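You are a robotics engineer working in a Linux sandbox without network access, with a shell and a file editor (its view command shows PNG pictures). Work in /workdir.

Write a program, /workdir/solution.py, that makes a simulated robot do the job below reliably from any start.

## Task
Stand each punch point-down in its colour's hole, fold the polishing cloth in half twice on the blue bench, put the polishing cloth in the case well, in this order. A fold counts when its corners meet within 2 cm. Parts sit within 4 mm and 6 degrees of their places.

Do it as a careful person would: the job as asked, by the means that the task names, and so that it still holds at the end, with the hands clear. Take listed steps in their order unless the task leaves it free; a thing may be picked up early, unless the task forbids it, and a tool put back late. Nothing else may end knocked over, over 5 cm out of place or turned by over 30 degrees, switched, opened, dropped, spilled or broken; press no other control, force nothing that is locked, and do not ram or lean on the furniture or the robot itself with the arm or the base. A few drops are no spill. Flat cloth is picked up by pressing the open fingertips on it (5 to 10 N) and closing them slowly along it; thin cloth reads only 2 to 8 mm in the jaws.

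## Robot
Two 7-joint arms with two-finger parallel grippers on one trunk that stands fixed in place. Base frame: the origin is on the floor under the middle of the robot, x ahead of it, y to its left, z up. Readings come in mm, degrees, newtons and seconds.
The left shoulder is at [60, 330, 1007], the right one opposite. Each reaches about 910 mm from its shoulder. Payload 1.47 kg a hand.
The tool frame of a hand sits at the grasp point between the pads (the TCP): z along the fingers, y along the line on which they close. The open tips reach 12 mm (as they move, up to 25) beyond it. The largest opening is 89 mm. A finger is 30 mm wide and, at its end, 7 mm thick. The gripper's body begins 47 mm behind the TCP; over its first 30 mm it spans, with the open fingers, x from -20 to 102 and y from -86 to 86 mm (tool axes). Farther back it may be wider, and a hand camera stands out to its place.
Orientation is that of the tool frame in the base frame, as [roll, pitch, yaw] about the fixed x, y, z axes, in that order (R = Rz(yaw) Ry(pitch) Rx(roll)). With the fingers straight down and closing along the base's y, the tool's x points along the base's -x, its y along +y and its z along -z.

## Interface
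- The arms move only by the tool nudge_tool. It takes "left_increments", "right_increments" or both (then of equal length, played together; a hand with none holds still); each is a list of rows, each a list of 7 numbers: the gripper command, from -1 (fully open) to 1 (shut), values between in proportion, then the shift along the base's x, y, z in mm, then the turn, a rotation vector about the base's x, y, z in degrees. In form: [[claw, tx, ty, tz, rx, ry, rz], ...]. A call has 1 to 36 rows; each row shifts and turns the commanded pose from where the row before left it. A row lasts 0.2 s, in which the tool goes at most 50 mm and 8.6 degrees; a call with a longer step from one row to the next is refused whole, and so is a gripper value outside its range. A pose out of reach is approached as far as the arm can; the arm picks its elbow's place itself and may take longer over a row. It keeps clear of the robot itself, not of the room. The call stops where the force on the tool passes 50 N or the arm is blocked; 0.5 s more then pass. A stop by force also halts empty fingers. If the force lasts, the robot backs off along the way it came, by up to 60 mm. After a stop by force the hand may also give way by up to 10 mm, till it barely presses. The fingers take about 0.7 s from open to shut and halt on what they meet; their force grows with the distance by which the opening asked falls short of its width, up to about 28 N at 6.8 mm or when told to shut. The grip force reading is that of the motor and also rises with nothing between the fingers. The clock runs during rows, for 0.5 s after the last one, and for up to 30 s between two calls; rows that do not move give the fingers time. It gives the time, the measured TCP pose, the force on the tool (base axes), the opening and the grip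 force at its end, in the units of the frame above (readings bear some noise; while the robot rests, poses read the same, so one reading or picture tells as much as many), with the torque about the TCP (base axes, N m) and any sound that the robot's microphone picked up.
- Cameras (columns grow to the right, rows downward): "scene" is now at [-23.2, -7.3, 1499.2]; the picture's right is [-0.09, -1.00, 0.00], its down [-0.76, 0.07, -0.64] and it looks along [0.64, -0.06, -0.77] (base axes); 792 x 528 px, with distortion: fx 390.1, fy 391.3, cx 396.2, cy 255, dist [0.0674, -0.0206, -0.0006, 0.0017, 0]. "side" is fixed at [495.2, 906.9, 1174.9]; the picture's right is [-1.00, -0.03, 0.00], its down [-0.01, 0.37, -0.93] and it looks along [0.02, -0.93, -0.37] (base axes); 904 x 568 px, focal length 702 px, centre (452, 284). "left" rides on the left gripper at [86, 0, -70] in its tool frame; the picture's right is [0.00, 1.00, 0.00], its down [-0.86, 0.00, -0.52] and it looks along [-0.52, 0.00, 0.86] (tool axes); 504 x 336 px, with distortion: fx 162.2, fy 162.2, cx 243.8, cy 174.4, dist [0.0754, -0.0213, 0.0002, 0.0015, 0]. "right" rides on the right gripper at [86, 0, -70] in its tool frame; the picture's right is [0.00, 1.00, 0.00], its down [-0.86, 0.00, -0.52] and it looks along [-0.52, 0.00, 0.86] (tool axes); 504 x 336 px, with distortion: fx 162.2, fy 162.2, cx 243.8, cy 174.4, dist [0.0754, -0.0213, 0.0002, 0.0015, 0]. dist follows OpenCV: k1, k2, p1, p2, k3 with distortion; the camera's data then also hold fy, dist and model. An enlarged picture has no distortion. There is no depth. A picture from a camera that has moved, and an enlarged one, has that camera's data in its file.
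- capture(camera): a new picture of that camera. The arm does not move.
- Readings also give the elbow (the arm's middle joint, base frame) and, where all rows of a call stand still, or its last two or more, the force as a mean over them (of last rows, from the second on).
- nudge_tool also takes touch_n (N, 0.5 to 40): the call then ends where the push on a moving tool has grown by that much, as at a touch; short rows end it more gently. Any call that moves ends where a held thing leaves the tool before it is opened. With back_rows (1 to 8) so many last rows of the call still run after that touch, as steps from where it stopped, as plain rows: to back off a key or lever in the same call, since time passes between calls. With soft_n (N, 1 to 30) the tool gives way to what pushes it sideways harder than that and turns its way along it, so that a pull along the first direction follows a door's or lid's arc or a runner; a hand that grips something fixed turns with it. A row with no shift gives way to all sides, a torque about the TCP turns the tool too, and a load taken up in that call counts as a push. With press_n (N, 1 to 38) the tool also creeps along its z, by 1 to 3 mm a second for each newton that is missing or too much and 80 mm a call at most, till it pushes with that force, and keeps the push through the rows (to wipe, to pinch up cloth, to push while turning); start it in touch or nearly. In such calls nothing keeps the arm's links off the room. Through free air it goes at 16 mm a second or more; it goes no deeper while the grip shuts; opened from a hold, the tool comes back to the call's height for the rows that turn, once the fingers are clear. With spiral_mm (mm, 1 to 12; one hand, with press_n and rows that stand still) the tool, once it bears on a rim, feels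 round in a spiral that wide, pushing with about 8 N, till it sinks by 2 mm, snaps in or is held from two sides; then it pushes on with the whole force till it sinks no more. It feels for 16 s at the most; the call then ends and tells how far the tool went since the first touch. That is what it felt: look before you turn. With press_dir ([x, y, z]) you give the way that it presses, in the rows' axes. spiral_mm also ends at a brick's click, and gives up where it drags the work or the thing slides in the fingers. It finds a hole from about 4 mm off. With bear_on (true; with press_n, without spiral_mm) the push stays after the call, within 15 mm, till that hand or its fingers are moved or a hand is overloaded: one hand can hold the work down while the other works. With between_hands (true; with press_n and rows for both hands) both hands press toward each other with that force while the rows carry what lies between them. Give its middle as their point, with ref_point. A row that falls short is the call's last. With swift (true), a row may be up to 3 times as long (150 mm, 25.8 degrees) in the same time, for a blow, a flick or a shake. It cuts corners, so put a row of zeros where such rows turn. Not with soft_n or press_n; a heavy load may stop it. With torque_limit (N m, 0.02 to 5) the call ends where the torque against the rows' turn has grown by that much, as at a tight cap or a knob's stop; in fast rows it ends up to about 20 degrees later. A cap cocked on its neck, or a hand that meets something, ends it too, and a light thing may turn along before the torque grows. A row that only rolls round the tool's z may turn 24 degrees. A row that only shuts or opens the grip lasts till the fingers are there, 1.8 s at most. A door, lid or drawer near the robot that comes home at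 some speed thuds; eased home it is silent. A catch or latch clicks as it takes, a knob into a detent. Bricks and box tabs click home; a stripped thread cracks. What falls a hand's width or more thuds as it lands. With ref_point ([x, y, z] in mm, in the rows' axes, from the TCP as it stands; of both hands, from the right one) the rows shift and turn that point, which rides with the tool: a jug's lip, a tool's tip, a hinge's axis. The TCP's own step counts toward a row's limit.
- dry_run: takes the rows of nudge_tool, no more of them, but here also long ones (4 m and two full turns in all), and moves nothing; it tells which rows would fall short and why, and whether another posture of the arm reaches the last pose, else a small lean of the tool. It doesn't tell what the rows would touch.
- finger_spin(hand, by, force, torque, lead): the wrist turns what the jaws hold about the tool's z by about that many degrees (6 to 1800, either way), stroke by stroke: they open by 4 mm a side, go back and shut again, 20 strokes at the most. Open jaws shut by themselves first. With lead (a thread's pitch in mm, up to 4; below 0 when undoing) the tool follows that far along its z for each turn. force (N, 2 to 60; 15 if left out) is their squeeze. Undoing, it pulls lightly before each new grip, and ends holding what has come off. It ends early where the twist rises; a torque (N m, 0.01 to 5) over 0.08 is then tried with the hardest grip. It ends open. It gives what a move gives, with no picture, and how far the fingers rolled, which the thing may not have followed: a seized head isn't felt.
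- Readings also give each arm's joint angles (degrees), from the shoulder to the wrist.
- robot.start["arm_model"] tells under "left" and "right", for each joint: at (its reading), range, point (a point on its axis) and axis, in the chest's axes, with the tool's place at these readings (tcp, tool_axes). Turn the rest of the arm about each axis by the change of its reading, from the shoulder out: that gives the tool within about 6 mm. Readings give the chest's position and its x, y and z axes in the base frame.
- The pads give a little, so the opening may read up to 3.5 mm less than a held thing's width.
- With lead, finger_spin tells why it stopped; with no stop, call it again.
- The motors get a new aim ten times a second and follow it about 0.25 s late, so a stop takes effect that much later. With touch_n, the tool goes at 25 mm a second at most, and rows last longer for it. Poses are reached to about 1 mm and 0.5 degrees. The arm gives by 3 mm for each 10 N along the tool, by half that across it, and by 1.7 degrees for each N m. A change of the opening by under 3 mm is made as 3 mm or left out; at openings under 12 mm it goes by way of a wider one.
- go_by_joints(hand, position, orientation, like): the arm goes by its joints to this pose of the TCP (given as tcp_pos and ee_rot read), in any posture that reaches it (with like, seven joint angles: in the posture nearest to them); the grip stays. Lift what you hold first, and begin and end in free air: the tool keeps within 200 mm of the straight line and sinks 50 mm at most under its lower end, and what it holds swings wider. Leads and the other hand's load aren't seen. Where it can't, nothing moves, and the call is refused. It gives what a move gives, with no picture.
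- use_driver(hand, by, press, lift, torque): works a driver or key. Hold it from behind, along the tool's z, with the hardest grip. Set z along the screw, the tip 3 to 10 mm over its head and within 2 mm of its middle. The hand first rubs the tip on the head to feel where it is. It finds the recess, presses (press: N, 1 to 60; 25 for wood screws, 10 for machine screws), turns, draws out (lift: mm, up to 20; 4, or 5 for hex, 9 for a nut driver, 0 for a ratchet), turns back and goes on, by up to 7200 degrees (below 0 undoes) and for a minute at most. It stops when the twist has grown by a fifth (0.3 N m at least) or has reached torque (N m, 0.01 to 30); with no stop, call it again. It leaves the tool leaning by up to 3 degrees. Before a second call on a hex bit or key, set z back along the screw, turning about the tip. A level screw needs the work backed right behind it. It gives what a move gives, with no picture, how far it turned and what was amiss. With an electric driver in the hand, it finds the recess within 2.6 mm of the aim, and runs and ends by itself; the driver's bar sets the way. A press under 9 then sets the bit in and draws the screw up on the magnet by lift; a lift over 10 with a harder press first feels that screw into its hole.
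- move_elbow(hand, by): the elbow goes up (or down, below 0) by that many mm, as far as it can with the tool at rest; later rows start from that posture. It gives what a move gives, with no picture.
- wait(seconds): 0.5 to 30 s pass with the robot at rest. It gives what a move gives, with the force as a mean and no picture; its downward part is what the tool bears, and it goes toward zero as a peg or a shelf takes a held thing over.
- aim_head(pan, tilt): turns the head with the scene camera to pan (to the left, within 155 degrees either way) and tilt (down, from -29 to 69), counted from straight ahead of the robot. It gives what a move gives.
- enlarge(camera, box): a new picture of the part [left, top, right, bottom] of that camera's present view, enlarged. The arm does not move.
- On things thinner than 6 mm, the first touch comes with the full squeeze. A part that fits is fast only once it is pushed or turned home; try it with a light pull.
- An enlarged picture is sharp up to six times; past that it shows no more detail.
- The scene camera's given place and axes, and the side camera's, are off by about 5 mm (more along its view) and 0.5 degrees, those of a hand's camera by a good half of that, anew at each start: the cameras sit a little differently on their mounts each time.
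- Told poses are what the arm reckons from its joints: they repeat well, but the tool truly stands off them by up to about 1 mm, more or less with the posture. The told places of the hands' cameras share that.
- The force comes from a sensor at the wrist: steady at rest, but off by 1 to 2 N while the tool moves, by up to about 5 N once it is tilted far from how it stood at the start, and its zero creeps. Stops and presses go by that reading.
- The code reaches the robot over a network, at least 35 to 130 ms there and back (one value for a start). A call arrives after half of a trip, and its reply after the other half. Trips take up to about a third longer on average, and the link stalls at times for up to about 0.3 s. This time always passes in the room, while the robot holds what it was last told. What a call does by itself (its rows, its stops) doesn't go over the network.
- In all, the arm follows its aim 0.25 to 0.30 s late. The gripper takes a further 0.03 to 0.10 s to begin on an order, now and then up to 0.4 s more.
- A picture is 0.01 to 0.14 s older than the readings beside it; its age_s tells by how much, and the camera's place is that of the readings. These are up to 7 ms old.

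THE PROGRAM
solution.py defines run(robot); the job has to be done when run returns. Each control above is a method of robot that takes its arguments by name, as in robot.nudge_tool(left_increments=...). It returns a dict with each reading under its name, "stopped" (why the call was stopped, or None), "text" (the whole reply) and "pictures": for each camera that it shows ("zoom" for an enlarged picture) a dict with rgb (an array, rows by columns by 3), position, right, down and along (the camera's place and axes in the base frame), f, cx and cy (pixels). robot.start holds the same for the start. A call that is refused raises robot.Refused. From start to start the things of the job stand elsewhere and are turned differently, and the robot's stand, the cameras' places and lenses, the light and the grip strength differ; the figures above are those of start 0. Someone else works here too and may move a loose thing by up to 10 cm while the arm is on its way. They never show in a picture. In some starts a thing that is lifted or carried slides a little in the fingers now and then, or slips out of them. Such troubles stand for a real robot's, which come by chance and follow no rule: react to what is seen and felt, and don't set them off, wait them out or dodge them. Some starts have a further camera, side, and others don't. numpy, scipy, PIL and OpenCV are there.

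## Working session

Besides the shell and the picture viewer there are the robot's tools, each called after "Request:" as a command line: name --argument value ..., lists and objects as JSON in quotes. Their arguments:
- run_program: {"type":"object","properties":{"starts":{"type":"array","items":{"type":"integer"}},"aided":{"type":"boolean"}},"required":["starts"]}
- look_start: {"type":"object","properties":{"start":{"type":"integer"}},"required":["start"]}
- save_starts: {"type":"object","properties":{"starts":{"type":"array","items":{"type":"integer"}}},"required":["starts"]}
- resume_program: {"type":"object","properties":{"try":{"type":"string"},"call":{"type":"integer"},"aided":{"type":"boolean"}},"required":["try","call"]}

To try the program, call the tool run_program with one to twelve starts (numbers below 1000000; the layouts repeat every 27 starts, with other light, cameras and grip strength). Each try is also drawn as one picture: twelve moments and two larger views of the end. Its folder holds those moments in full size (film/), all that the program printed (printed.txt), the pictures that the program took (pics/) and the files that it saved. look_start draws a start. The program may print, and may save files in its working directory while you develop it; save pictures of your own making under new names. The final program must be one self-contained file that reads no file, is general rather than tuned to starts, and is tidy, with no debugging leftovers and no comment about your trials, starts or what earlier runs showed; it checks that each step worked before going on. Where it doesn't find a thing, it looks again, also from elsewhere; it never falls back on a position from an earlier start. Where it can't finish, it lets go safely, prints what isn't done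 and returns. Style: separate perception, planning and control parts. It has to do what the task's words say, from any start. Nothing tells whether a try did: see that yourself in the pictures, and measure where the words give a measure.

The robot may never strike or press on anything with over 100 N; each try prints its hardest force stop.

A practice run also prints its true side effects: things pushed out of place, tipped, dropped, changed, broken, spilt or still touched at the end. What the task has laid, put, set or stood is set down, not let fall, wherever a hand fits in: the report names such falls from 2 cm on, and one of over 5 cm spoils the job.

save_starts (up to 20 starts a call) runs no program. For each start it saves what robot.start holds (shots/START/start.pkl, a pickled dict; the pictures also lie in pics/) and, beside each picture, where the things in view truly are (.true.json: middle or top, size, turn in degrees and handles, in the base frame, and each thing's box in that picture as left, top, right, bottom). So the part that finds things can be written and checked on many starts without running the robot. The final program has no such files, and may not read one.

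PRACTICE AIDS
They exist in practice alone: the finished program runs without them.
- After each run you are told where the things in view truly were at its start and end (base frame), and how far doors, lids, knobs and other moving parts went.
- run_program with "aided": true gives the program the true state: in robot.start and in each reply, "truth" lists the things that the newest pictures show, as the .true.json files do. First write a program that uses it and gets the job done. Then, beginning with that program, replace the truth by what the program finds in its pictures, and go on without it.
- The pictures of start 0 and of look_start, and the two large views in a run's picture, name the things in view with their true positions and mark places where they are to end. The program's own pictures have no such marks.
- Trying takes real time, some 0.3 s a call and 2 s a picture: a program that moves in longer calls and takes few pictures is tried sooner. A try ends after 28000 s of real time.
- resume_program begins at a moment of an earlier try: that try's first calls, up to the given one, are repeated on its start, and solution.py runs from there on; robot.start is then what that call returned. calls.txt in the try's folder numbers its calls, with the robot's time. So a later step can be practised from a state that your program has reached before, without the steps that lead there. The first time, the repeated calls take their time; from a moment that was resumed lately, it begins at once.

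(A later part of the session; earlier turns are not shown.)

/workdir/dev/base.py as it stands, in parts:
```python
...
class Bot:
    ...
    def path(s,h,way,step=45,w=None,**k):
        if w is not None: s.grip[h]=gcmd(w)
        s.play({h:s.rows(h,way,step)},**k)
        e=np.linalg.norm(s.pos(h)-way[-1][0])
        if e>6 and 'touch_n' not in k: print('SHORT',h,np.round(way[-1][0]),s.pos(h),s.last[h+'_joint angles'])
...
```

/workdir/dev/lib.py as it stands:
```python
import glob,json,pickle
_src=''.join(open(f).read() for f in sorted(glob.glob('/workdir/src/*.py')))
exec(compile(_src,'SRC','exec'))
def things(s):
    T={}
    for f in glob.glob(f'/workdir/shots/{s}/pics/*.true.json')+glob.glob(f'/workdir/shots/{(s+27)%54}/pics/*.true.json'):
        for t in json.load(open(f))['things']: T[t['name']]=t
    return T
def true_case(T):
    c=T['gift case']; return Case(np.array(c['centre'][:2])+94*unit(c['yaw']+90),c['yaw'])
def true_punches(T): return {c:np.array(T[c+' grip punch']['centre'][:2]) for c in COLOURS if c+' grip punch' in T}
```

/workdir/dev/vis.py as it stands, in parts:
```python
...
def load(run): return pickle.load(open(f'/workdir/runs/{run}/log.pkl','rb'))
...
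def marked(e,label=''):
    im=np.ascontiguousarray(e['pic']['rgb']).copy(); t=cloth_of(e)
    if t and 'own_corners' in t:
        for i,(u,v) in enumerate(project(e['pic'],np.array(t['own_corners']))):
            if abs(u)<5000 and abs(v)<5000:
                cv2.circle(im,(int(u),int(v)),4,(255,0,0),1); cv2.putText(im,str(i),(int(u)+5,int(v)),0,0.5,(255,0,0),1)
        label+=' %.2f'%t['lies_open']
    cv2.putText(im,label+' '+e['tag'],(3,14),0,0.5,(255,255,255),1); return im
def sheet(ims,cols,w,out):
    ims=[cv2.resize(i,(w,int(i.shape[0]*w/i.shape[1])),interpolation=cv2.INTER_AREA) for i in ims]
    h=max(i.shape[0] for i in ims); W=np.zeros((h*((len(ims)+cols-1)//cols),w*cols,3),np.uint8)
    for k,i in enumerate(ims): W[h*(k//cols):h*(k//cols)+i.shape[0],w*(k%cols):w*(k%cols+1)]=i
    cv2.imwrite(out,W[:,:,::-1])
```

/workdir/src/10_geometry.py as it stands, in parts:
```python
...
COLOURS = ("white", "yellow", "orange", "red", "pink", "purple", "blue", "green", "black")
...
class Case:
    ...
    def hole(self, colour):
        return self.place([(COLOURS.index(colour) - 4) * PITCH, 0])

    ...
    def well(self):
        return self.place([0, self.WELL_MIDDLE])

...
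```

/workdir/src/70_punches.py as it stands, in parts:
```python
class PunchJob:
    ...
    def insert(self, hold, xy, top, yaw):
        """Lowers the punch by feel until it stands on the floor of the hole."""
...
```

View /workdir/start0/pics/000_scene.png

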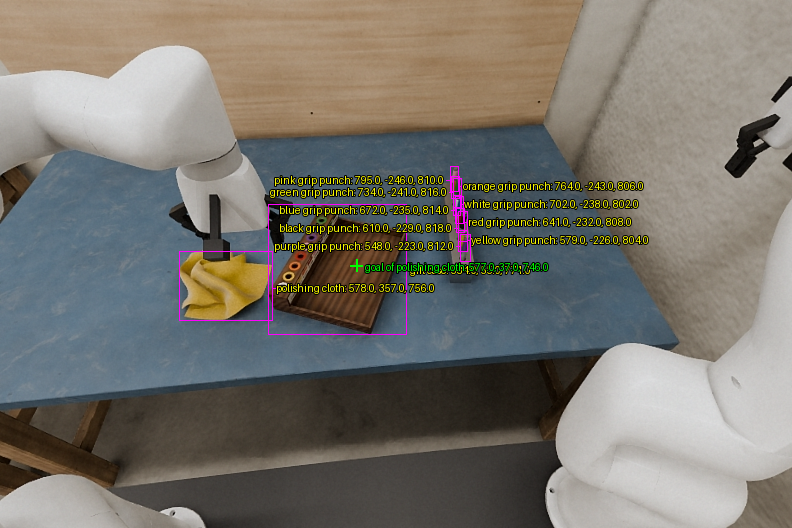

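```bash
cd /workdir; cat dev/vis.py; cat dev/cl.py | head -95; python - <<'E'
import pickle
for r in ['015_start16','015_start7','015_start26','018_start16','021_start16']:
    L=pickle.load(open(f'runs/{r}/log.pkl','rb'))
    print(r,[e['tag'] for e in L])
E
cat runs/015_start16/printed.txt | cut -c1-220
```

```text
import sys,pickle,numpy as np,cv2
sys.path.insert(0,'/workdir/dev')
from base import project
def load(run): return pickle.load(open(f'/workdir/runs/{run}/log.pkl','rb'))
def cloth_of(e):
    t=[t for t in (e['truth'] or []) if t['name']=='polishing cloth']; return t[0] if t else None
def marked(e,label=''):
    im=np.ascontiguousarray(e['pic']['rgb']).copy(); t=cloth_of(e)
    if t and 'own_corners' in t:
        for i,(u,v) in enumerate(project(e['pic'],np.array(t['own_corners']))):
            if abs(u)<5000 and abs(v)<5000:
                cv2.circle(im,(int(u),int(v)),4,(255,0,0),1); cv2.putText(im,str(i),(int(u)+5,int(v)),0,0.5,(255,0,0),1)
        label+=' %.2f'%t['lies_open']
    cv2.putText(im,label+' '+e['tag'],(3,14),0,0.5,(255,255,255),1); return im
def sheet(ims,cols,w,out):
    ims=[cv2.resize(i,(w,int(i.shape[0]*w/i.shape[1])),interpolation=cv2.INTER_AREA) for i in ims]
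    h=max(i.shape[0] for i in ims); W=np.zeros((h*((len(ims)+cols-1)//cols),w*cols,3),np.uint8)
    for k,i in enumerate(ims): W[h*(k//cols):h*(k//cols)+i.shape[0],w*(k%cols):w*(k%cols+1)]=i
    cv2.imwrite(out,W[:,:,::-1])
Z=740.0; L=280.0
def unit(a): return np.array([np.cos(np.radians(a)),np.sin(np.radians(a))])
def ang(v): return float(np.degrees(np.arctan2(v[1],v[0])))
def rectify(pic,c,half,z=Z+1,res=1.0):
    n=int(2*half/res); g=(np.arange(n)-n/2+.5)*res
    X,Y=np.meshgrid(c[0]+g,c[1]+g,indexing='ij'); P=np.stack([X.ravel(),Y.ravel(),np.full(n*n,z)],1)
    uv=project(pic,P).reshape(n,n,2).astype(np.float32)
    return cv2.remap(pic['rgb'],uv[...,0],uv[...,1],cv2.INTER_LINEAR)
def yellow(im):
    f=im.astype(np.float32); r,g,bl=f[...,0],f[...,1],f[...,2]
    return ((g-bl)>0.22*g+4)&(g>0.62*r)
def cloth_truth(b):
    t=[t for t in b.shot['truth'] if t['name']=='polishing cloth']
    return t[0] if t else None
def top(b,c,tag,r=220,h=330):
    b.path('left',[([*b.pos('left')[:2],max(b.pos('left')[2],Z+110)],None),([c[0]-20,c[1],Z+h],down(0,20))],w=89,step=48)
    p=b.zoom_on('left',ring(c,r,Z),tag); t=cloth_truth(b)
    print(tag,b.last['time_s'],'(%d)'%(time.time()-b.t0),t['own_corners'],t['lies_open'],t['top_z']); b.save(); return p,t
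def inward(pic,k,r=30):
    a=np.arange(0,360,3); P=np.array([[*(k[:2]+r*unit(x)),Z+1] for x in a]); uv=np.round(project(pic,P)).astype(int)
    uv=np.clip(uv,0,np.array(pic['rgb'].shape[1::-1])-1); m=yellow(pic['rgb'])[uv[:,1],uv[:,0]]
    return ang(np.sum([unit(x) for x in a[m]],0)),m.sum()*3
def near(a,ref,per=180): return ref+(a-ref+per/2)%per-per/2
def pinch_rows(w,n=5): return [[gcmd(w*(1-(i+1)/n)),0,0,0,0,0,0] for i in range(n)]+[[1,0,0,0,0,0,0]]
def pinch(b,h,p,yaw,w=30,press=7,hz=27):
    b.path(h,[([p[0],p[1],Z+90],down(yaw)),([p[0],p[1],Z+hz+6],down(yaw)),([p[0],p[1],Z+hz],down(yaw))],w=w,step=48)
    b.hold(h,w,2,press_n=press)
    b.grip[h]=1; b.nudge(**{h+'_increments':pinch_rows(w)},press_n=press); b.show(h,'pinched')
    return b.last[h+'_finger_force']>10
def wrist_dist(h,p,R):
    z=R[:,2]; F=np.array(p)-247*z; v=F-SH[h]; u=v-z*(v@z); return np.linalg.norm(v-76*u/np.linalg.norm(u))
def lean(h,p,yaw,least=0):
    a=azim(h,p); ax=np.array([np.sin(np.radians(a)),-np.cos(np.radians(a)),0])
    for t in range(least,75,1):
        R=Rot.from_rotvec(ax*t,degrees=True).as_matrix()@down(yaw)
        if wrist_dist(h,p,R)<625: break
    return (np.array(p,float),R)
def W(h,xy,z,yaw,least=0): return lean(h,[xy[0],xy[1],Z+z],yaw,least)
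def outline(pic,c,half=260):
    m=yellow(rectify(pic,c,half)).astype(np.uint8); m=cv2.morphologyEx(m,cv2.MORPH_OPEN,np.ones((2,2)))
    cs,_=cv2.findContours(m,cv2.RETR_EXTERNAL,cv2.CHAIN_APPROX_NONE); k=max(cs,key=cv2.contourArea)[:,0,::-1].astype(float)
    return k-half+.5+np.array(c[:2])
def pinch(b,h,p,yaw,w=50,press=7,hz=27,n=7):
    if h=='left': b.path(h,[W(h,p,90,yaw),W(h,p,hz+6,yaw),W(h,p,hz,yaw)],w=w,step=48)
    else: b.path(h,[W(h,p,90,yaw),W(h,p,hz+6,yaw),W(h,p,hz,yaw)],w=w,step=48)
    b.grip[h]=1; b.nudge(**{h+'_increments':[[gcmd(w),0,0,0,0,0,0]]*2+pinch_rows(w,n)},press_n=press); b.show(h,'pinched')
    return b.last[h+'_gripper_width']>1.0
def pinch_corner(b,h,pic,k,w=50,off=42,**kw):
    a,arc=inward(pic,k); yaw=near(a,azim(h,k)); p=k[:2]+unit(a)*off; print('corner',k,'inward',round(a),arc)
    return pinch(b,h,p,yaw,w,**kw),p,yaw,a
def perp(u): return np.array([-u[1],u[0]])
def drag(b,p,goal,y1,y2,w=55):
    b.path('left',[W('left',p,50,y1),W('left',goal,45,y2),W('left',goal,32,y2)],step=35); b.hold('left',w)
def expose(b,T):
    c=T['polishing cloth']; xe=T['blue bench']['top'][0]-405
    pic,t=top(b,c['centre'],'start',150)
    O=outline(pic,c['centre']); mid=O.mean(0); d=unit(55)
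    q=O[np.argmax((O-mid)@d-0.6*np.abs((O-mid)@[-d[1],d[0]]))]; p=q-d*25
    pinch(b,'left',p,55,60,hz=27); g=np.array([xe+320,620.])
    drag(b,p,g,55,55,60)
    pic,t=top(b,(mid+g-p),'drag1',200); K=np.array(t['own_corners'])
    ok,p,yaw,a=pinch_corner(b,'left',pic,K[2])
    drag(b,p,[xe+90,290],yaw,yaw+wrap(45-a)*.6)
    return top(b,[xe+200,420],'drag2',220)
def open_both(b,w):
    b.grip={'left':gcmd(w),'right':gcmd(w)}; b.nudge(left_increments=[[gcmd(w),0,0,0,0,0,0]],right_increments=[[gcmd(w),0,0,0,0,0,0]])
def two_hand(b,T,pic,t,V,iR=2,iL=1):
    xe=T['blue bench']['top'][0]-405; K=np.array(t['own_corners']); A,B=K[iR],K[iL]
    aA,_=inward(pic,A); aB,_=inward(pic,B); phi0=ang((B-A)[:2]); print('hem',phi0,np.linalg.norm(B-A),aA,aB)
    if V==1:
        pr=A[:2]+unit(aA)*42; yr=aA; pl=B[:2]+unit(aB)*42; yl=aB-180; span=205; ur,ul=45,-45; hang=250
    else:
        pr=A[:2]+unit(aA-45)*22+unit(aA+45)*38; yr=aA-45; pl=B[:2]+unit(aB+45)*22+unit(aB-45)*38; yl=aB+45-180; span=232; ur,ul=0,0; hang=237
    okl=pinch(b,'left',pl,yl); b.cap('left','pinchL')
    b.path('right',[W('right',[400,0],250,yr)],w=50)
    okr=pinch(b,'right',pr,yr); b.cap('right','pinchR')
    if not(okl and okr): b.save(); return None
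    phi=70; eu=unit(phi); ev=perp(eu); PR=np.array([xe+190,260.])
    def at(v,h,s=span): return W('left',PR+ev*v+eu*s,h+25,phi+ul),W('right',PR+ev*v,h+25,phi+ur)
    def go(L,step=40): b.both([x[0] for x in L],[x[1] for x in L],step=step); b.show('left'); b.show('right')
    m=(pl+pr)/2; u=unit(phi0)
    go([(W('left',m+u*span*.48+perp(u)*60,170,phi0+ul),W('right',m-u*span*.48+perp(u)*60,170,phi0+ur)),at(30,hang+45,span-5)])
    go([at(-70,hang+25)])
    b.cap('side','hang'); print(cloth_truth(b)['own_corners']); b.cap('scene','hang')
    go([at(-60,hang+5),at(115,hang-140)],30)
    b.cap('left','half'); b.cap('right','half'); Kc=np.array(cloth_truth(b)['own_corners']); print('frame',np.round((Kc[:,:2]-PR)@np.c_[eu,ev]),Kc[:,2])
    far=[i for i in range(4) if i not in(iR,iL)]; vb=np.mean((Kc[far,:2]-PR)@ev)
    go([at(vb+100,70),at(vb+45,14),at(vb+42,6)],25)
    b.cap('left','down'); b.cap('right','down')
    open_both(b,60)
    b.both([W('left',b.pos('left'),110,phi+ul),W('left',b.pos('left'),250,0)],[W('right',b.pos('right'),150,phi+ur),W('right',[400,-100],300,40)])
    c=PR+eu*span/2+ev*(vb+75)
    pic,t=top(b,c,'fold1',190); Kc=np.array(t['own_corners']); print('frame',np.round((Kc[:,:2]-PR)@np.c_[eu,ev]),Kc[:,2]); b.cap('side','fold1')
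    return pic,t,eu,ev
015_start16 ['start', 'drag1', 'station0', 'wipe0_hang', 'wipe0', 'tent', 'tlaid', 'fold1', 'spinch', 'shang', 'shang', 'slaid', 'fold2']
015_start7 ['start', 'drag1', 'station0', 'wipe0_hang', 'wipe0', 'station1', 'wipe1_hang', 'wipe1', 'station2', 'wipe2_hang', 'wipe2', 'wipe3_hang', 'wipe3', 'tent', 'tlaid', 'fold1', 'spinch', 'shang', 'shang', 'slaid', 'fold2']
015_start26 ['start', 'drag1', 'station0', 'wipe0_hang', 'wipe0', 'wipe1_hang', 'wipe1', 'station2', 'wipe2_hang', 'wipe2', 'tent', 'tlaid', 'fold1', 'spinch', 'shang', 'shang', 'slaid', 'fold2']
018_start16 ['all', 'fold1', 'ironed', 'shang', 'slaid', 'fold2', 'cpinch', 'cpinch', 'chang', 'chang', 'cwell', 'claid', 'well']
021_start16 ['all', 'fold1', 'shang55', 'shang70', 'shang85', 'shang60', 'slaid', 'fold2']
start 9.1 (12) [[541.0, 264.0, 741.0], [602.0, 203.0, 773.0], [623.0, 123.0, 741.0], [427.0, 215.0, 741.0]] 0.37 783.0
drag1 18.2 (31) [[598, 246, 741], [714, 318, 743], [835, 311, 741], [666, 84, 741]] 0.49 783.0
  d01 137 d12 121 d23 283 d30 176 d02 246 d13 239
station0 27.7 (50) [[552, 254, 741], [704, 248, 747], [715, 144, 741], [432, 136, 742]] 0.48 789.0
  d01 152 d12 105 d23 283 d30 168 d02 197 d13 294
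pair [428. 138.] 105 [710. 146.] 93
wiper 0 [(251, np.float64(-0.1), -3.6), (259, np.float64(0.2), -4.8), (267, np.float64(0.6), -4.9)]
wipe0_hang [[355.0, 165.0, 526.0], [334.0, 444.0, 571.0], [465.0, 416.0, 741.0], [435.0, 140.0, 741.0]]
solution.py:202: RuntimeWarning: invalid value encountered in arccos
  def tilt_of(R): return np.degrees(np.arccos(-R[2,2]))
 44.5 l [710, 421] 766.7 F [-1.7, -0.3, 6.0] w 0.0 22.8
 44.5 r [681, 147] 770.0 F [-2.0, 0.2, 8.8] w 0.0 23.0
wipe0 47.5 (95) [[407, 196, 741], [461, 488, 741], [747, 430, 741], [699, 148, 741]] 0.99 748.0
  d01 297 d12 292 d23 286 d30 296 d02 413 d13 415
gathered 58.7 l [602, 439] 767.2 F [-0.3, -0.2, 5.7] w 8.6 1.5
gathered 58.7 r [557, 191] 768.4 F [-0.4, -0.4, 6.4] w 6.6 2.6
pinched tilt 0 60.7 l [601, 439] 767.1 F [-0.1, -0.1, 2.4] w 2.3 28.2
pinched tilt 9 60.7 r [557, 191] 768.3 F [-0.6, -0.5, 3.3] w 2.3 26.6
tent [[565.0, 167.0, 754.0], [612.0, 456.0, 759.0], [620.0, 454.0, 758.0], [578.0, 167.0, 758.0]]
tlaid [[456.0, 184.0, 742.0], [508.0, 476.0, 743.0], [513.0, 473.0, 741.0], [465.0, 184.0, 741.0]]
fold1 72.0 (151) [[456, 184, 742], [508, 476, 743], [513, 473, 741], [464, 184, 741]] 0.51 758.0
  d01 297 d12 6 d23 293 d30 8 d02 295 d13 295
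gathered 78.6 l [610, 310] 767.4 F [-1.3, -0.2, 6.2] w 5.5 2.9
pinched tilt 0 80.1 l [609, 310] 767.6 F [1.0, -0.3, 2.2] w 3.5 28.4
spinch [[477.0, 187.0, 743.0], [534.0, 470.0, 743.0], [535.0, 467.0, 741.0], [483.0, 188.0, 741.0]]
shang [[510.0, 267.0, 797.0], [489.0, 306.0, 792.0], [491.0, 297.0, 790.0], [499.0, 276.0, 790.0]]
slaid [[504.0, 300.0, 742.0], [493.0, 345.0, 741.0], [483.0, 331.0, 746.0], [502.0, 302.0, 742.0]]
fold2 89.7 (223) [[503, 298, 742], [494, 344, 741], [483, 330, 744], [501, 300, 741]] 0.26 771.0
  d01 47 d12 18 d23 35 d30 3 d02 38 d13 45
```

```bash
cd /workdir; cat > /tmp/s1.py <<'E'
import sys; sys.path.insert(0,'/workdir/dev')
from vis import *
ims=[marked(e,'15') for e in load('015_start16')]+[marked(e,'18') for e in load('018_start16')[2:6]]+[marked(e,'21') for e in load('021_start16')[2:]][:3]
sheet(ims,5,380,'/workdir/v/a.png')
E
python /tmp/s1.py
```

```text
(no output)
```

View /workdir/v/a.png

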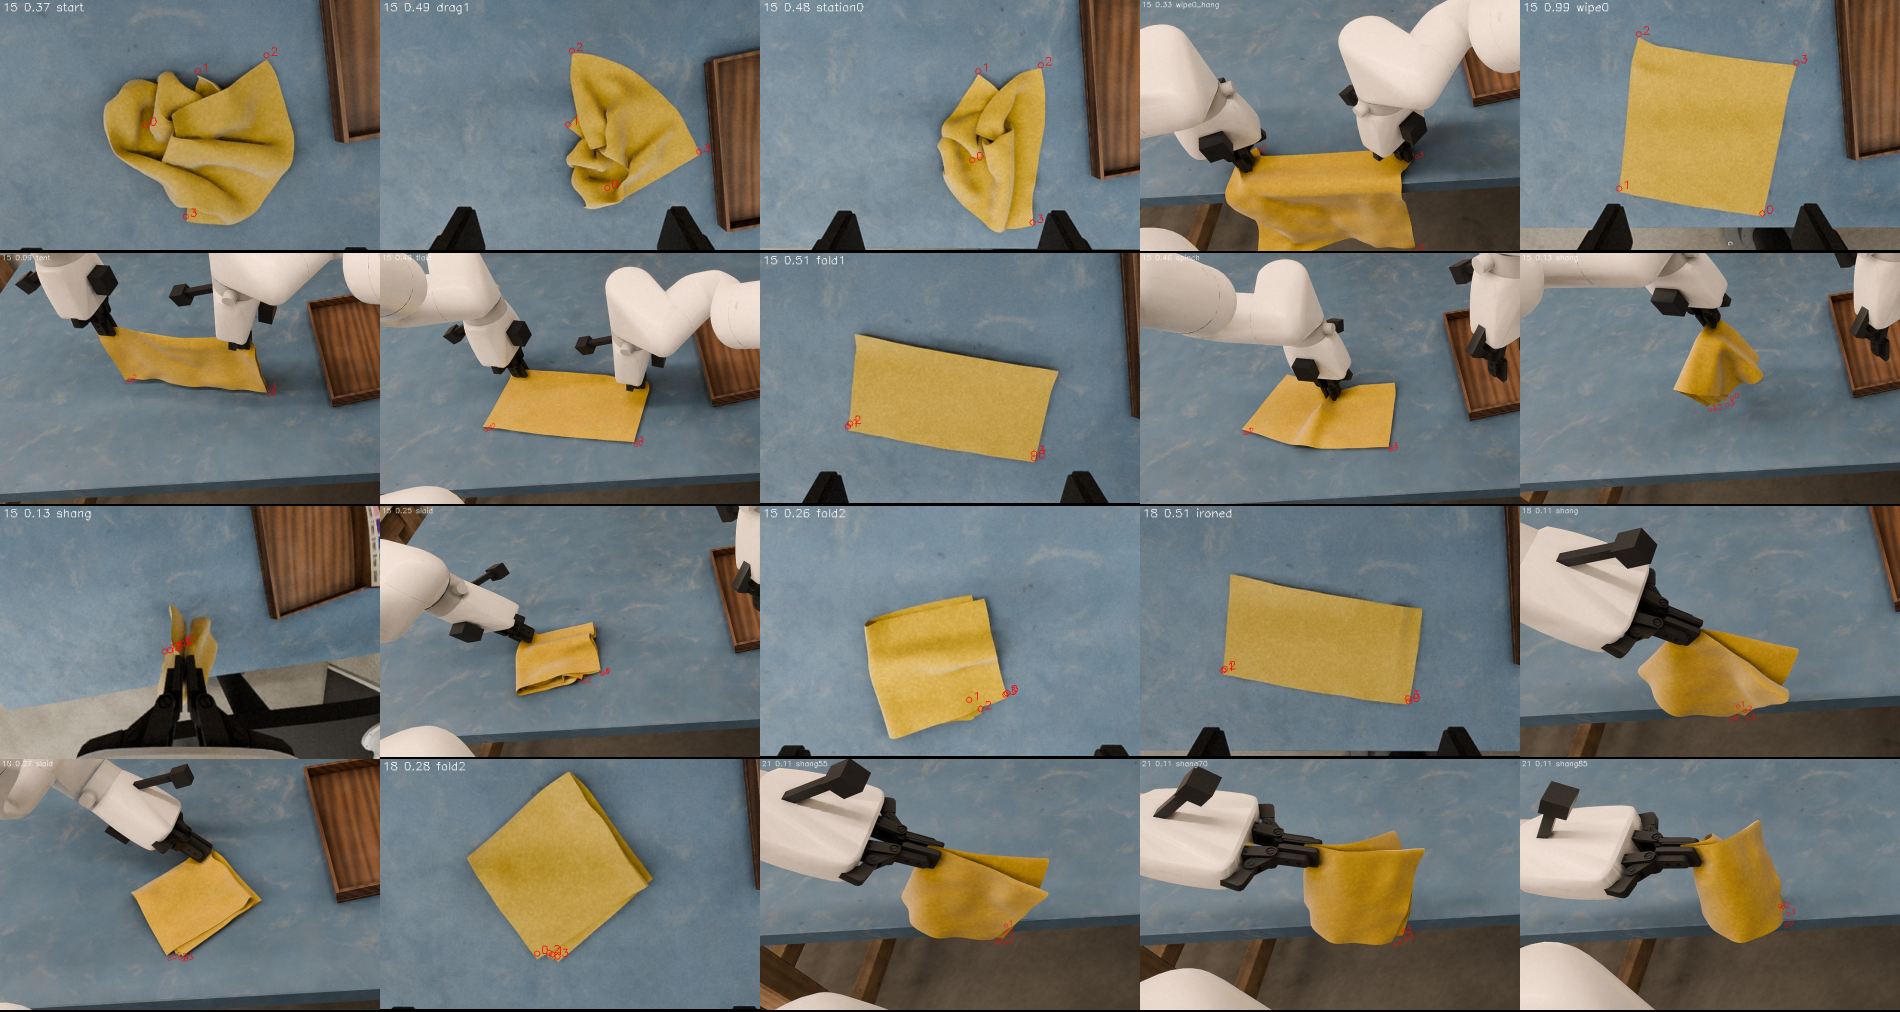

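```bash
cd /workdir; cat > /tmp/s1.py <<'E'
import sys; sys.path.insert(0,'/workdir/dev')
from vis import *
ims=[marked(e,'7') for e in load('015_start7')[:13]]+[marked(e,'26') for e in load('015_start26')[:10]]
sheet(ims,6,320,'/workdir/v/a.png')
E
python /tmp/s1.py; for r in 018 019 020 021; do echo == $r; cut -c1-170 runs/${r}_start16/printed.txt | grep -v "^  d01" | head -30; done
```

```text
== 018
[[456, 184, 742], [508, 476, 743], [513, 473, 741], [464, 184, 741]] max 297 758.0
dab 79.7 l [593, 224] 754.4 F [-2.6, 0.7, 13.9] w 89.7 1.3
SHORT left [620. 396. 785.] [618.1 396.9 777.1] [-16.8, 32.8, 11.0, 105.5, -8.8, 42.9, -11.2]
dab 83.8 l [623, 396] 754.6 F [-2.4, -0.3, 12.8] w 90.1 2.1
ironed 86.0 (30) [[463, 195, 743], [511, 486, 743], [514, 484, 741], [467, 196, 741]] 0.51 755.0
gathered 93.9 l [623, 326] 768.4 F [-0.5, 0.2, 6.5] w 12.1 7.7
pinched tilt 0 95.7 l [622, 326] 767.5 F [0.3, 0.0, 2.6] w 3.5 27.8
shang [[343, 260, 777], [362, 254, 778], [356, 244, 776], [345, 239, 773]] max 23
slaid [[451, 282, 742], [450, 264, 741], [452, 268, 742], [448, 258, 743]] max 24
fold2 109.8 (149) [[451, 282, 742], [450, 264, 741], [452, 268, 742], [448, 258, 743]] 0.28 766.0
edge [481.75093725 209.99509776] 217.38145446777344 (159.52040100097656, 159.99359130859375)
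gathered 116.5 l [528, 240] 770.6 F [-2.9, -2.3, 13.2] w 17.9 6.2
pinched 117.9 l [528, 241] 772.7 F [-1.6, -0.4, 9.6] w 13.7 26.1
cpinch [[497, 306, 789], [474, 263, 759], [482, 281, 768], [479, 270, 761]] max 57
SHORT left [568. 272. 955.] [564.9 273.1 948.8] [-2.6, 8.7, 9.5, 109.5, -1.6, 62.4, -44.7]
chang [[526, 335, 959], [508, 299, 924], [518, 315, 938], [516, 302, 936]] max 53
SHORT left [781. -14. 910.] [709.3  81.5 954.8] [18.4, 61.0, 10.8, 25.9, -9.4, 93.4, -47.2]
cwell [[694, 152, 965], [663, 123, 928], [677, 136, 941], [672, 125, 942]] max 56
SHORT left [649. -40. 779.] [709.3  78.9 951. ] [19.2, 62.1, 8.6, 24.3, -7.5, 93.8, -48.0]
claid [[694, 150, 961], [664, 121, 924], [678, 134, 938], [672, 122, 939]] max 56
well [[694, 162, 767], [631, 115, 741], [622, 120, 741], [713, 149, 776]] max 102 0.22 836.0
== 019
[[451, 282, 742], [450, 264, 741], [452, 268, 742], [448, 258, 743]] max 24 766.0
stroke 115.4 l [543, 180] 769.2 F [-1.8, 1.7, 8.6] w 0.0 22.6
stroked 118.1 (24) [[452, 277, 745], [449, 265, 741], [452, 269, 742], [447, 258, 743]] 0.28 759.0
pushed 123.5 l [542, 240] 765.0 F [0.3, 0.1, 0.0] w 69.8 0.2
pushed 126.5 (46) [[375, 240, 745], [377, 228, 741], [378, 232, 742], [376, 221, 743]] 0.28 760.0
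gripped 138.4 r [363, 235] 758.8 F [-13.9, -8.2, 0.3] w 12.5 22.3
SHORT right [466. 275. 993.] [476.4 276.1 996.9] [-105.9, -39.4, 151.1, 69.1, 23.1, 52.5, 109.4]
chang [[480, 281, 985], [483, 272, 982], [483, 275, 981], [487, 264, 985]] max 18
cwell [[770, -90, 942], [763, -90, 938], [766, -90, 937], [754, -95, 937]] max 17
claid [[633, 9, 767], [627, 4, 768], [629, 6, 765], [623, -5, 770]] max 17
well [[615, 16, 756], [597, 21, 747], [600, 17, 749], [598, 4, 751]] max 21 0.27 771.0
== 020
[[451, 282, 742], [450, 264, 741], [452, 268, 742], [448, 258, 743]] max 24 766.0
stroke 115.4 l [539, 178] 769.1 F [-5.2, 1.0, 20.3] w 0.0 22.8
SHORT left [539. 178. 829.] [536.3 179.6 817.8] [3.1, 18.2, 15.0, 120.9, -7.4, 41.6, -22.0]
dabA [[450, 279, 745], [448, 267, 741], [450, 272, 742], [445, 261, 743]] max 19
759.0
stroke 123.5 l [566, 332] 769.1 F [-3.4, -0.2, 18.6] w 0.0 22.4
SHORT left [566. 332. 829.] [562.3 332.4 816.8] [3.1, 18.2, -3.3, 120.5, 1.2, 41.2, 44.2]
dabB [[452, 280, 745], [450, 270, 741], [452, 274, 742], [447, 264, 743]] max 17
759.0
 129.1 l [500, 246] 769.5 F [0.3, 1.5, 4.1] w 0.0 22.1
drag [[451, 268, 745], [450, 258, 741], [452, 261, 742], [447, 251, 743]] max 18
759.0
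SHORT left [385. 258. 801.] [400.2 258.  812.1] [4.5, 20.4, 25.0, 177.0, 29.0, -66.2, 0.2]
SHORT left [359. 258. 794.] [389.6 257.2 808.1] [96.9, 59.7, -58.9, 180.3, 2.8, -68.3, 67.7]
== 021
[[463, 195, 743], [511, 486, 743], [514, 484, 741], [467, 196, 741]] max 295 755.0
gathered 93.8 l [617, 327] 767.9 F [-0.7, 0.3, 10.4] w 11.7 9.6
pinched tilt 0 99.9 l [616, 326] 767.4 F [0.8, -0.3, 4.6] w 4.7 8.3
regrip 102.2 l [616, 326] 767.7 F [0.1, 0.0, 0.5] w 3.9 28.0
shang55 [[334, 289, 778], [358, 279, 780], [348, 277, 779], [335, 275, 776]] max 26
shang70 [[325, 259, 786], [345, 249, 789], [342, 249, 787], [333, 245, 786]] max 23
shang85 [[351, 247, 791], [379, 259, 795], [379, 256, 792], [368, 247, 792]] max 31
shang60 [[327, 286, 783], [356, 269, 783], [343, 266, 783], [331, 275, 781]] max 34
slaid [[452, 319, 743], [456, 290, 741], [454, 302, 743], [449, 311, 743]] max 29
fold2 120.6 (152) [[452, 318, 743], [456, 290, 741], [454, 302, 743], [449, 311, 743]] 0.28 766.0
```

View /workdir/v/a.png

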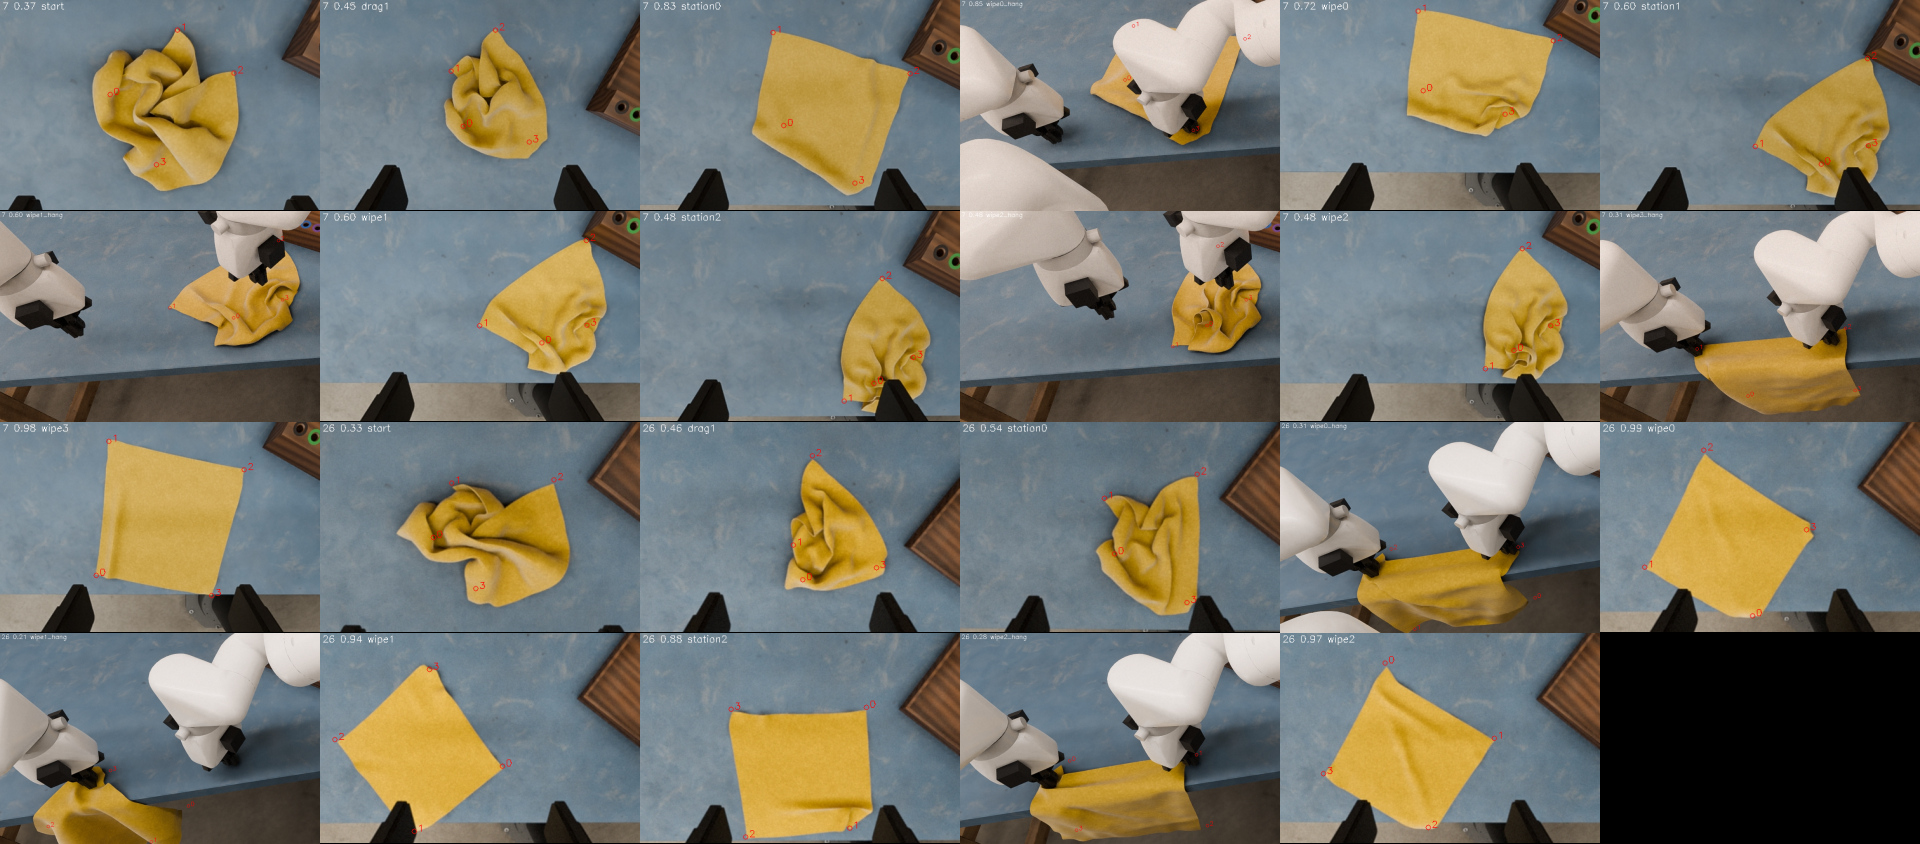

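```bash
cd /workdir; cat > /tmp/l.py <<'E'
exec(open('/workdir/dev/lib.py').read())
names=set()
for s in range(27):
    T=things(s); names|=set(T); b=T['blue bench']; c=true_case(T); K=c.corners; k=K[np.argmax(K[:,1])]; H=np.array([c.hole(x) for x in COLOURS]); h=H[np.argmax(H[:,1])]
    cl=T['polishing cloth']['centre']
    print(s,'xe',b['top'][0]-405,'ymax',b['top'][1]+780,'| yc',k.round(),'xnear %.0f'%(K[:,0].min()-b['top'][0]+405),'hole',h.round(),'ang',round(c.angle),'well',c.well.round(),'cloth',cl[:2])
print(names)
E
python /tmp/l.py
```

```text
0 xe 350.0 ymax 930.0 | yc [487. 216.] xnear 54 hole [502. 187.] ang -21 well [577.  37.] cloth [578.0, 357.0]
1 xe 350.0 ymax 830.0 | yc [844.  57.] xnear 198 hole [ 827. -154.] ang -178 well [699. -45.] cloth [505.0, 218.0]
2 xe 350.0 ymax 880.0 | yc [607. 160.] xnear 109 hole [614. 128.] ang 60 well [649. -36.] cloth [595.0, 313.0]
3 xe 400.0 ymax 830.0 | yc [563. 100.] xnear 92 hole [579.  71.] ang 76 well [658. -77.] cloth [538.0, 262.0]
4 xe 350.0 ymax 880.0 | yc [577.  90.] xnear 194 hole [ 571. -121.] ang 172 well [710. -26.] cloth [552.0, 258.0]
5 xe 400.0 ymax 880.0 | yc [593. 117.] xnear 127 hole [792.  47.] ang -103 well [654. -49.] cloth [555.0, 295.0]
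6 xe 350.0 ymax 980.0 | yc [564. 224.] xnear 174 hole [552.  13.] ang 170 well [693. 103.] cloth [549.0, 434.0]
7 xe 350.0 ymax 930.0 | yc [650. 191.] xnear 180 hole [661. 161.] ang 66 well [713.   1.] cloth [580.0, 359.0]
8 xe 450.0 ymax 830.0 | yc [797.  72.] xnear 115 hole [588.  41.] ang 92 well [705. -79.] cloth [677.0, 242.0]
9 xe 400.0 ymax 830.0 | yc [785.  81.] xnear 160 hole [587.   7.] ang 104 well [726. -86.] cloth [548.0, 296.0]
10 xe 350.0 ymax 780.0 | yc [797.  75.] xnear 199 hole [789.  43.] ang 33 well [ 746. -119.] cloth [514.0, 234.0]
11 xe 250.0 ymax 830.0 | yc [580. 113.] xnear 254 hole [595.  84.] ang -19 well [676. -63.] cloth [444.0, 318.0]
12 xe 400.0 ymax 930.0 | yc [596. 206.] xnear 171 hole [616. 180.] ang 85 well [718.  46.] cloth [531.0, 357.0]
13 xe 350.0 ymax 880.0 | yc [697. 149.] xnear 83 hole [771. -49.] ang -153 well [609.  -5.] cloth [495.0, 351.0]
14 xe 300.0 ymax 830.0 | yc [608.  97.] xnear 138 hole [608.  65.] ang -47 well [ 610. -103.] cloth [402.0, 262.0]
15 xe 350.0 ymax 930.0 | yc [464. 137.] xnear 81 hole [458. -74.] ang 172 well [597.  21.] cloth [478.0, 325.0]
16 xe 400.0 ymax 830.0 | yc [820.  93.] xnear 130 hole [ 837. -118.] ang -169 well [693. -30.] cloth [531.0, 209.0]
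17 xe 350.0 ymax 830.0 | yc [764.  59.] xnear 204 hole [762.  26.] ang 45 well [ 754. -141.] cloth [546.0, 232.0]
18 xe 350.0 ymax 930.0 | yc [556. 213.] xnear 134 hole [514.   6.] ang 162 well [667.  75.] cloth [565.0, 397.0]
19 xe 300.0 ymax 930.0 | yc [701. 218.] xnear 108 hole [681. 193.] ang 8 well [574.  64.] cloth [519.0, 358.0]
20 xe 350.0 ymax 930.0 | yc [536. 218.] xnear 182 hole [556.   7.] ang 179 well [682. 118.] cloth [476.0, 340.0]
21 xe 350.0 ymax 930.0 | yc [597. 165.] xnear 80 hole [462.   2.] ang 134 well [630.  -9.] cloth [542.0, 345.0]
22 xe 350.0 ymax 880.0 | yc [489.  83.] xnear 95 hole [ 472. -128.] ang 169 well [616. -40.] cloth [512.0, 340.0]
23 xe 350.0 ymax 830.0 | yc [673. 126.] xnear 125 hole [673.  93.] ang 48 well [674. -75.] cloth [550.0, 266.0]
24 xe 350.0 ymax 830.0 | yc [522.  51.] xnear 78 hole [535.  21.] ang -24 well [ 602. -132.] cloth [484.0, 274.0]
25 xe 350.0 ymax 780.0 | yc [578.  31.] xnear 192 hole [ 569. -180.] ang 171 well [709. -88.] cloth [511.0, 237.0]
26 xe 350.0 ymax 880.0 | yc [628. 151.] xnear 108 hole [786.  11.] ang -125 well [622. -26.] cloth [548.0, 299.0]
{'white grip punch', 'red grip punch', 'case well', 'blue grip punch', 'gift case', 'tempering block', 'purple grip punch', 'pink grip punch', 'yellow grip punch', 'orange grip punch', 'black grip punch', 'blue bench', 'green grip punch', 'polishing cloth'}
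```

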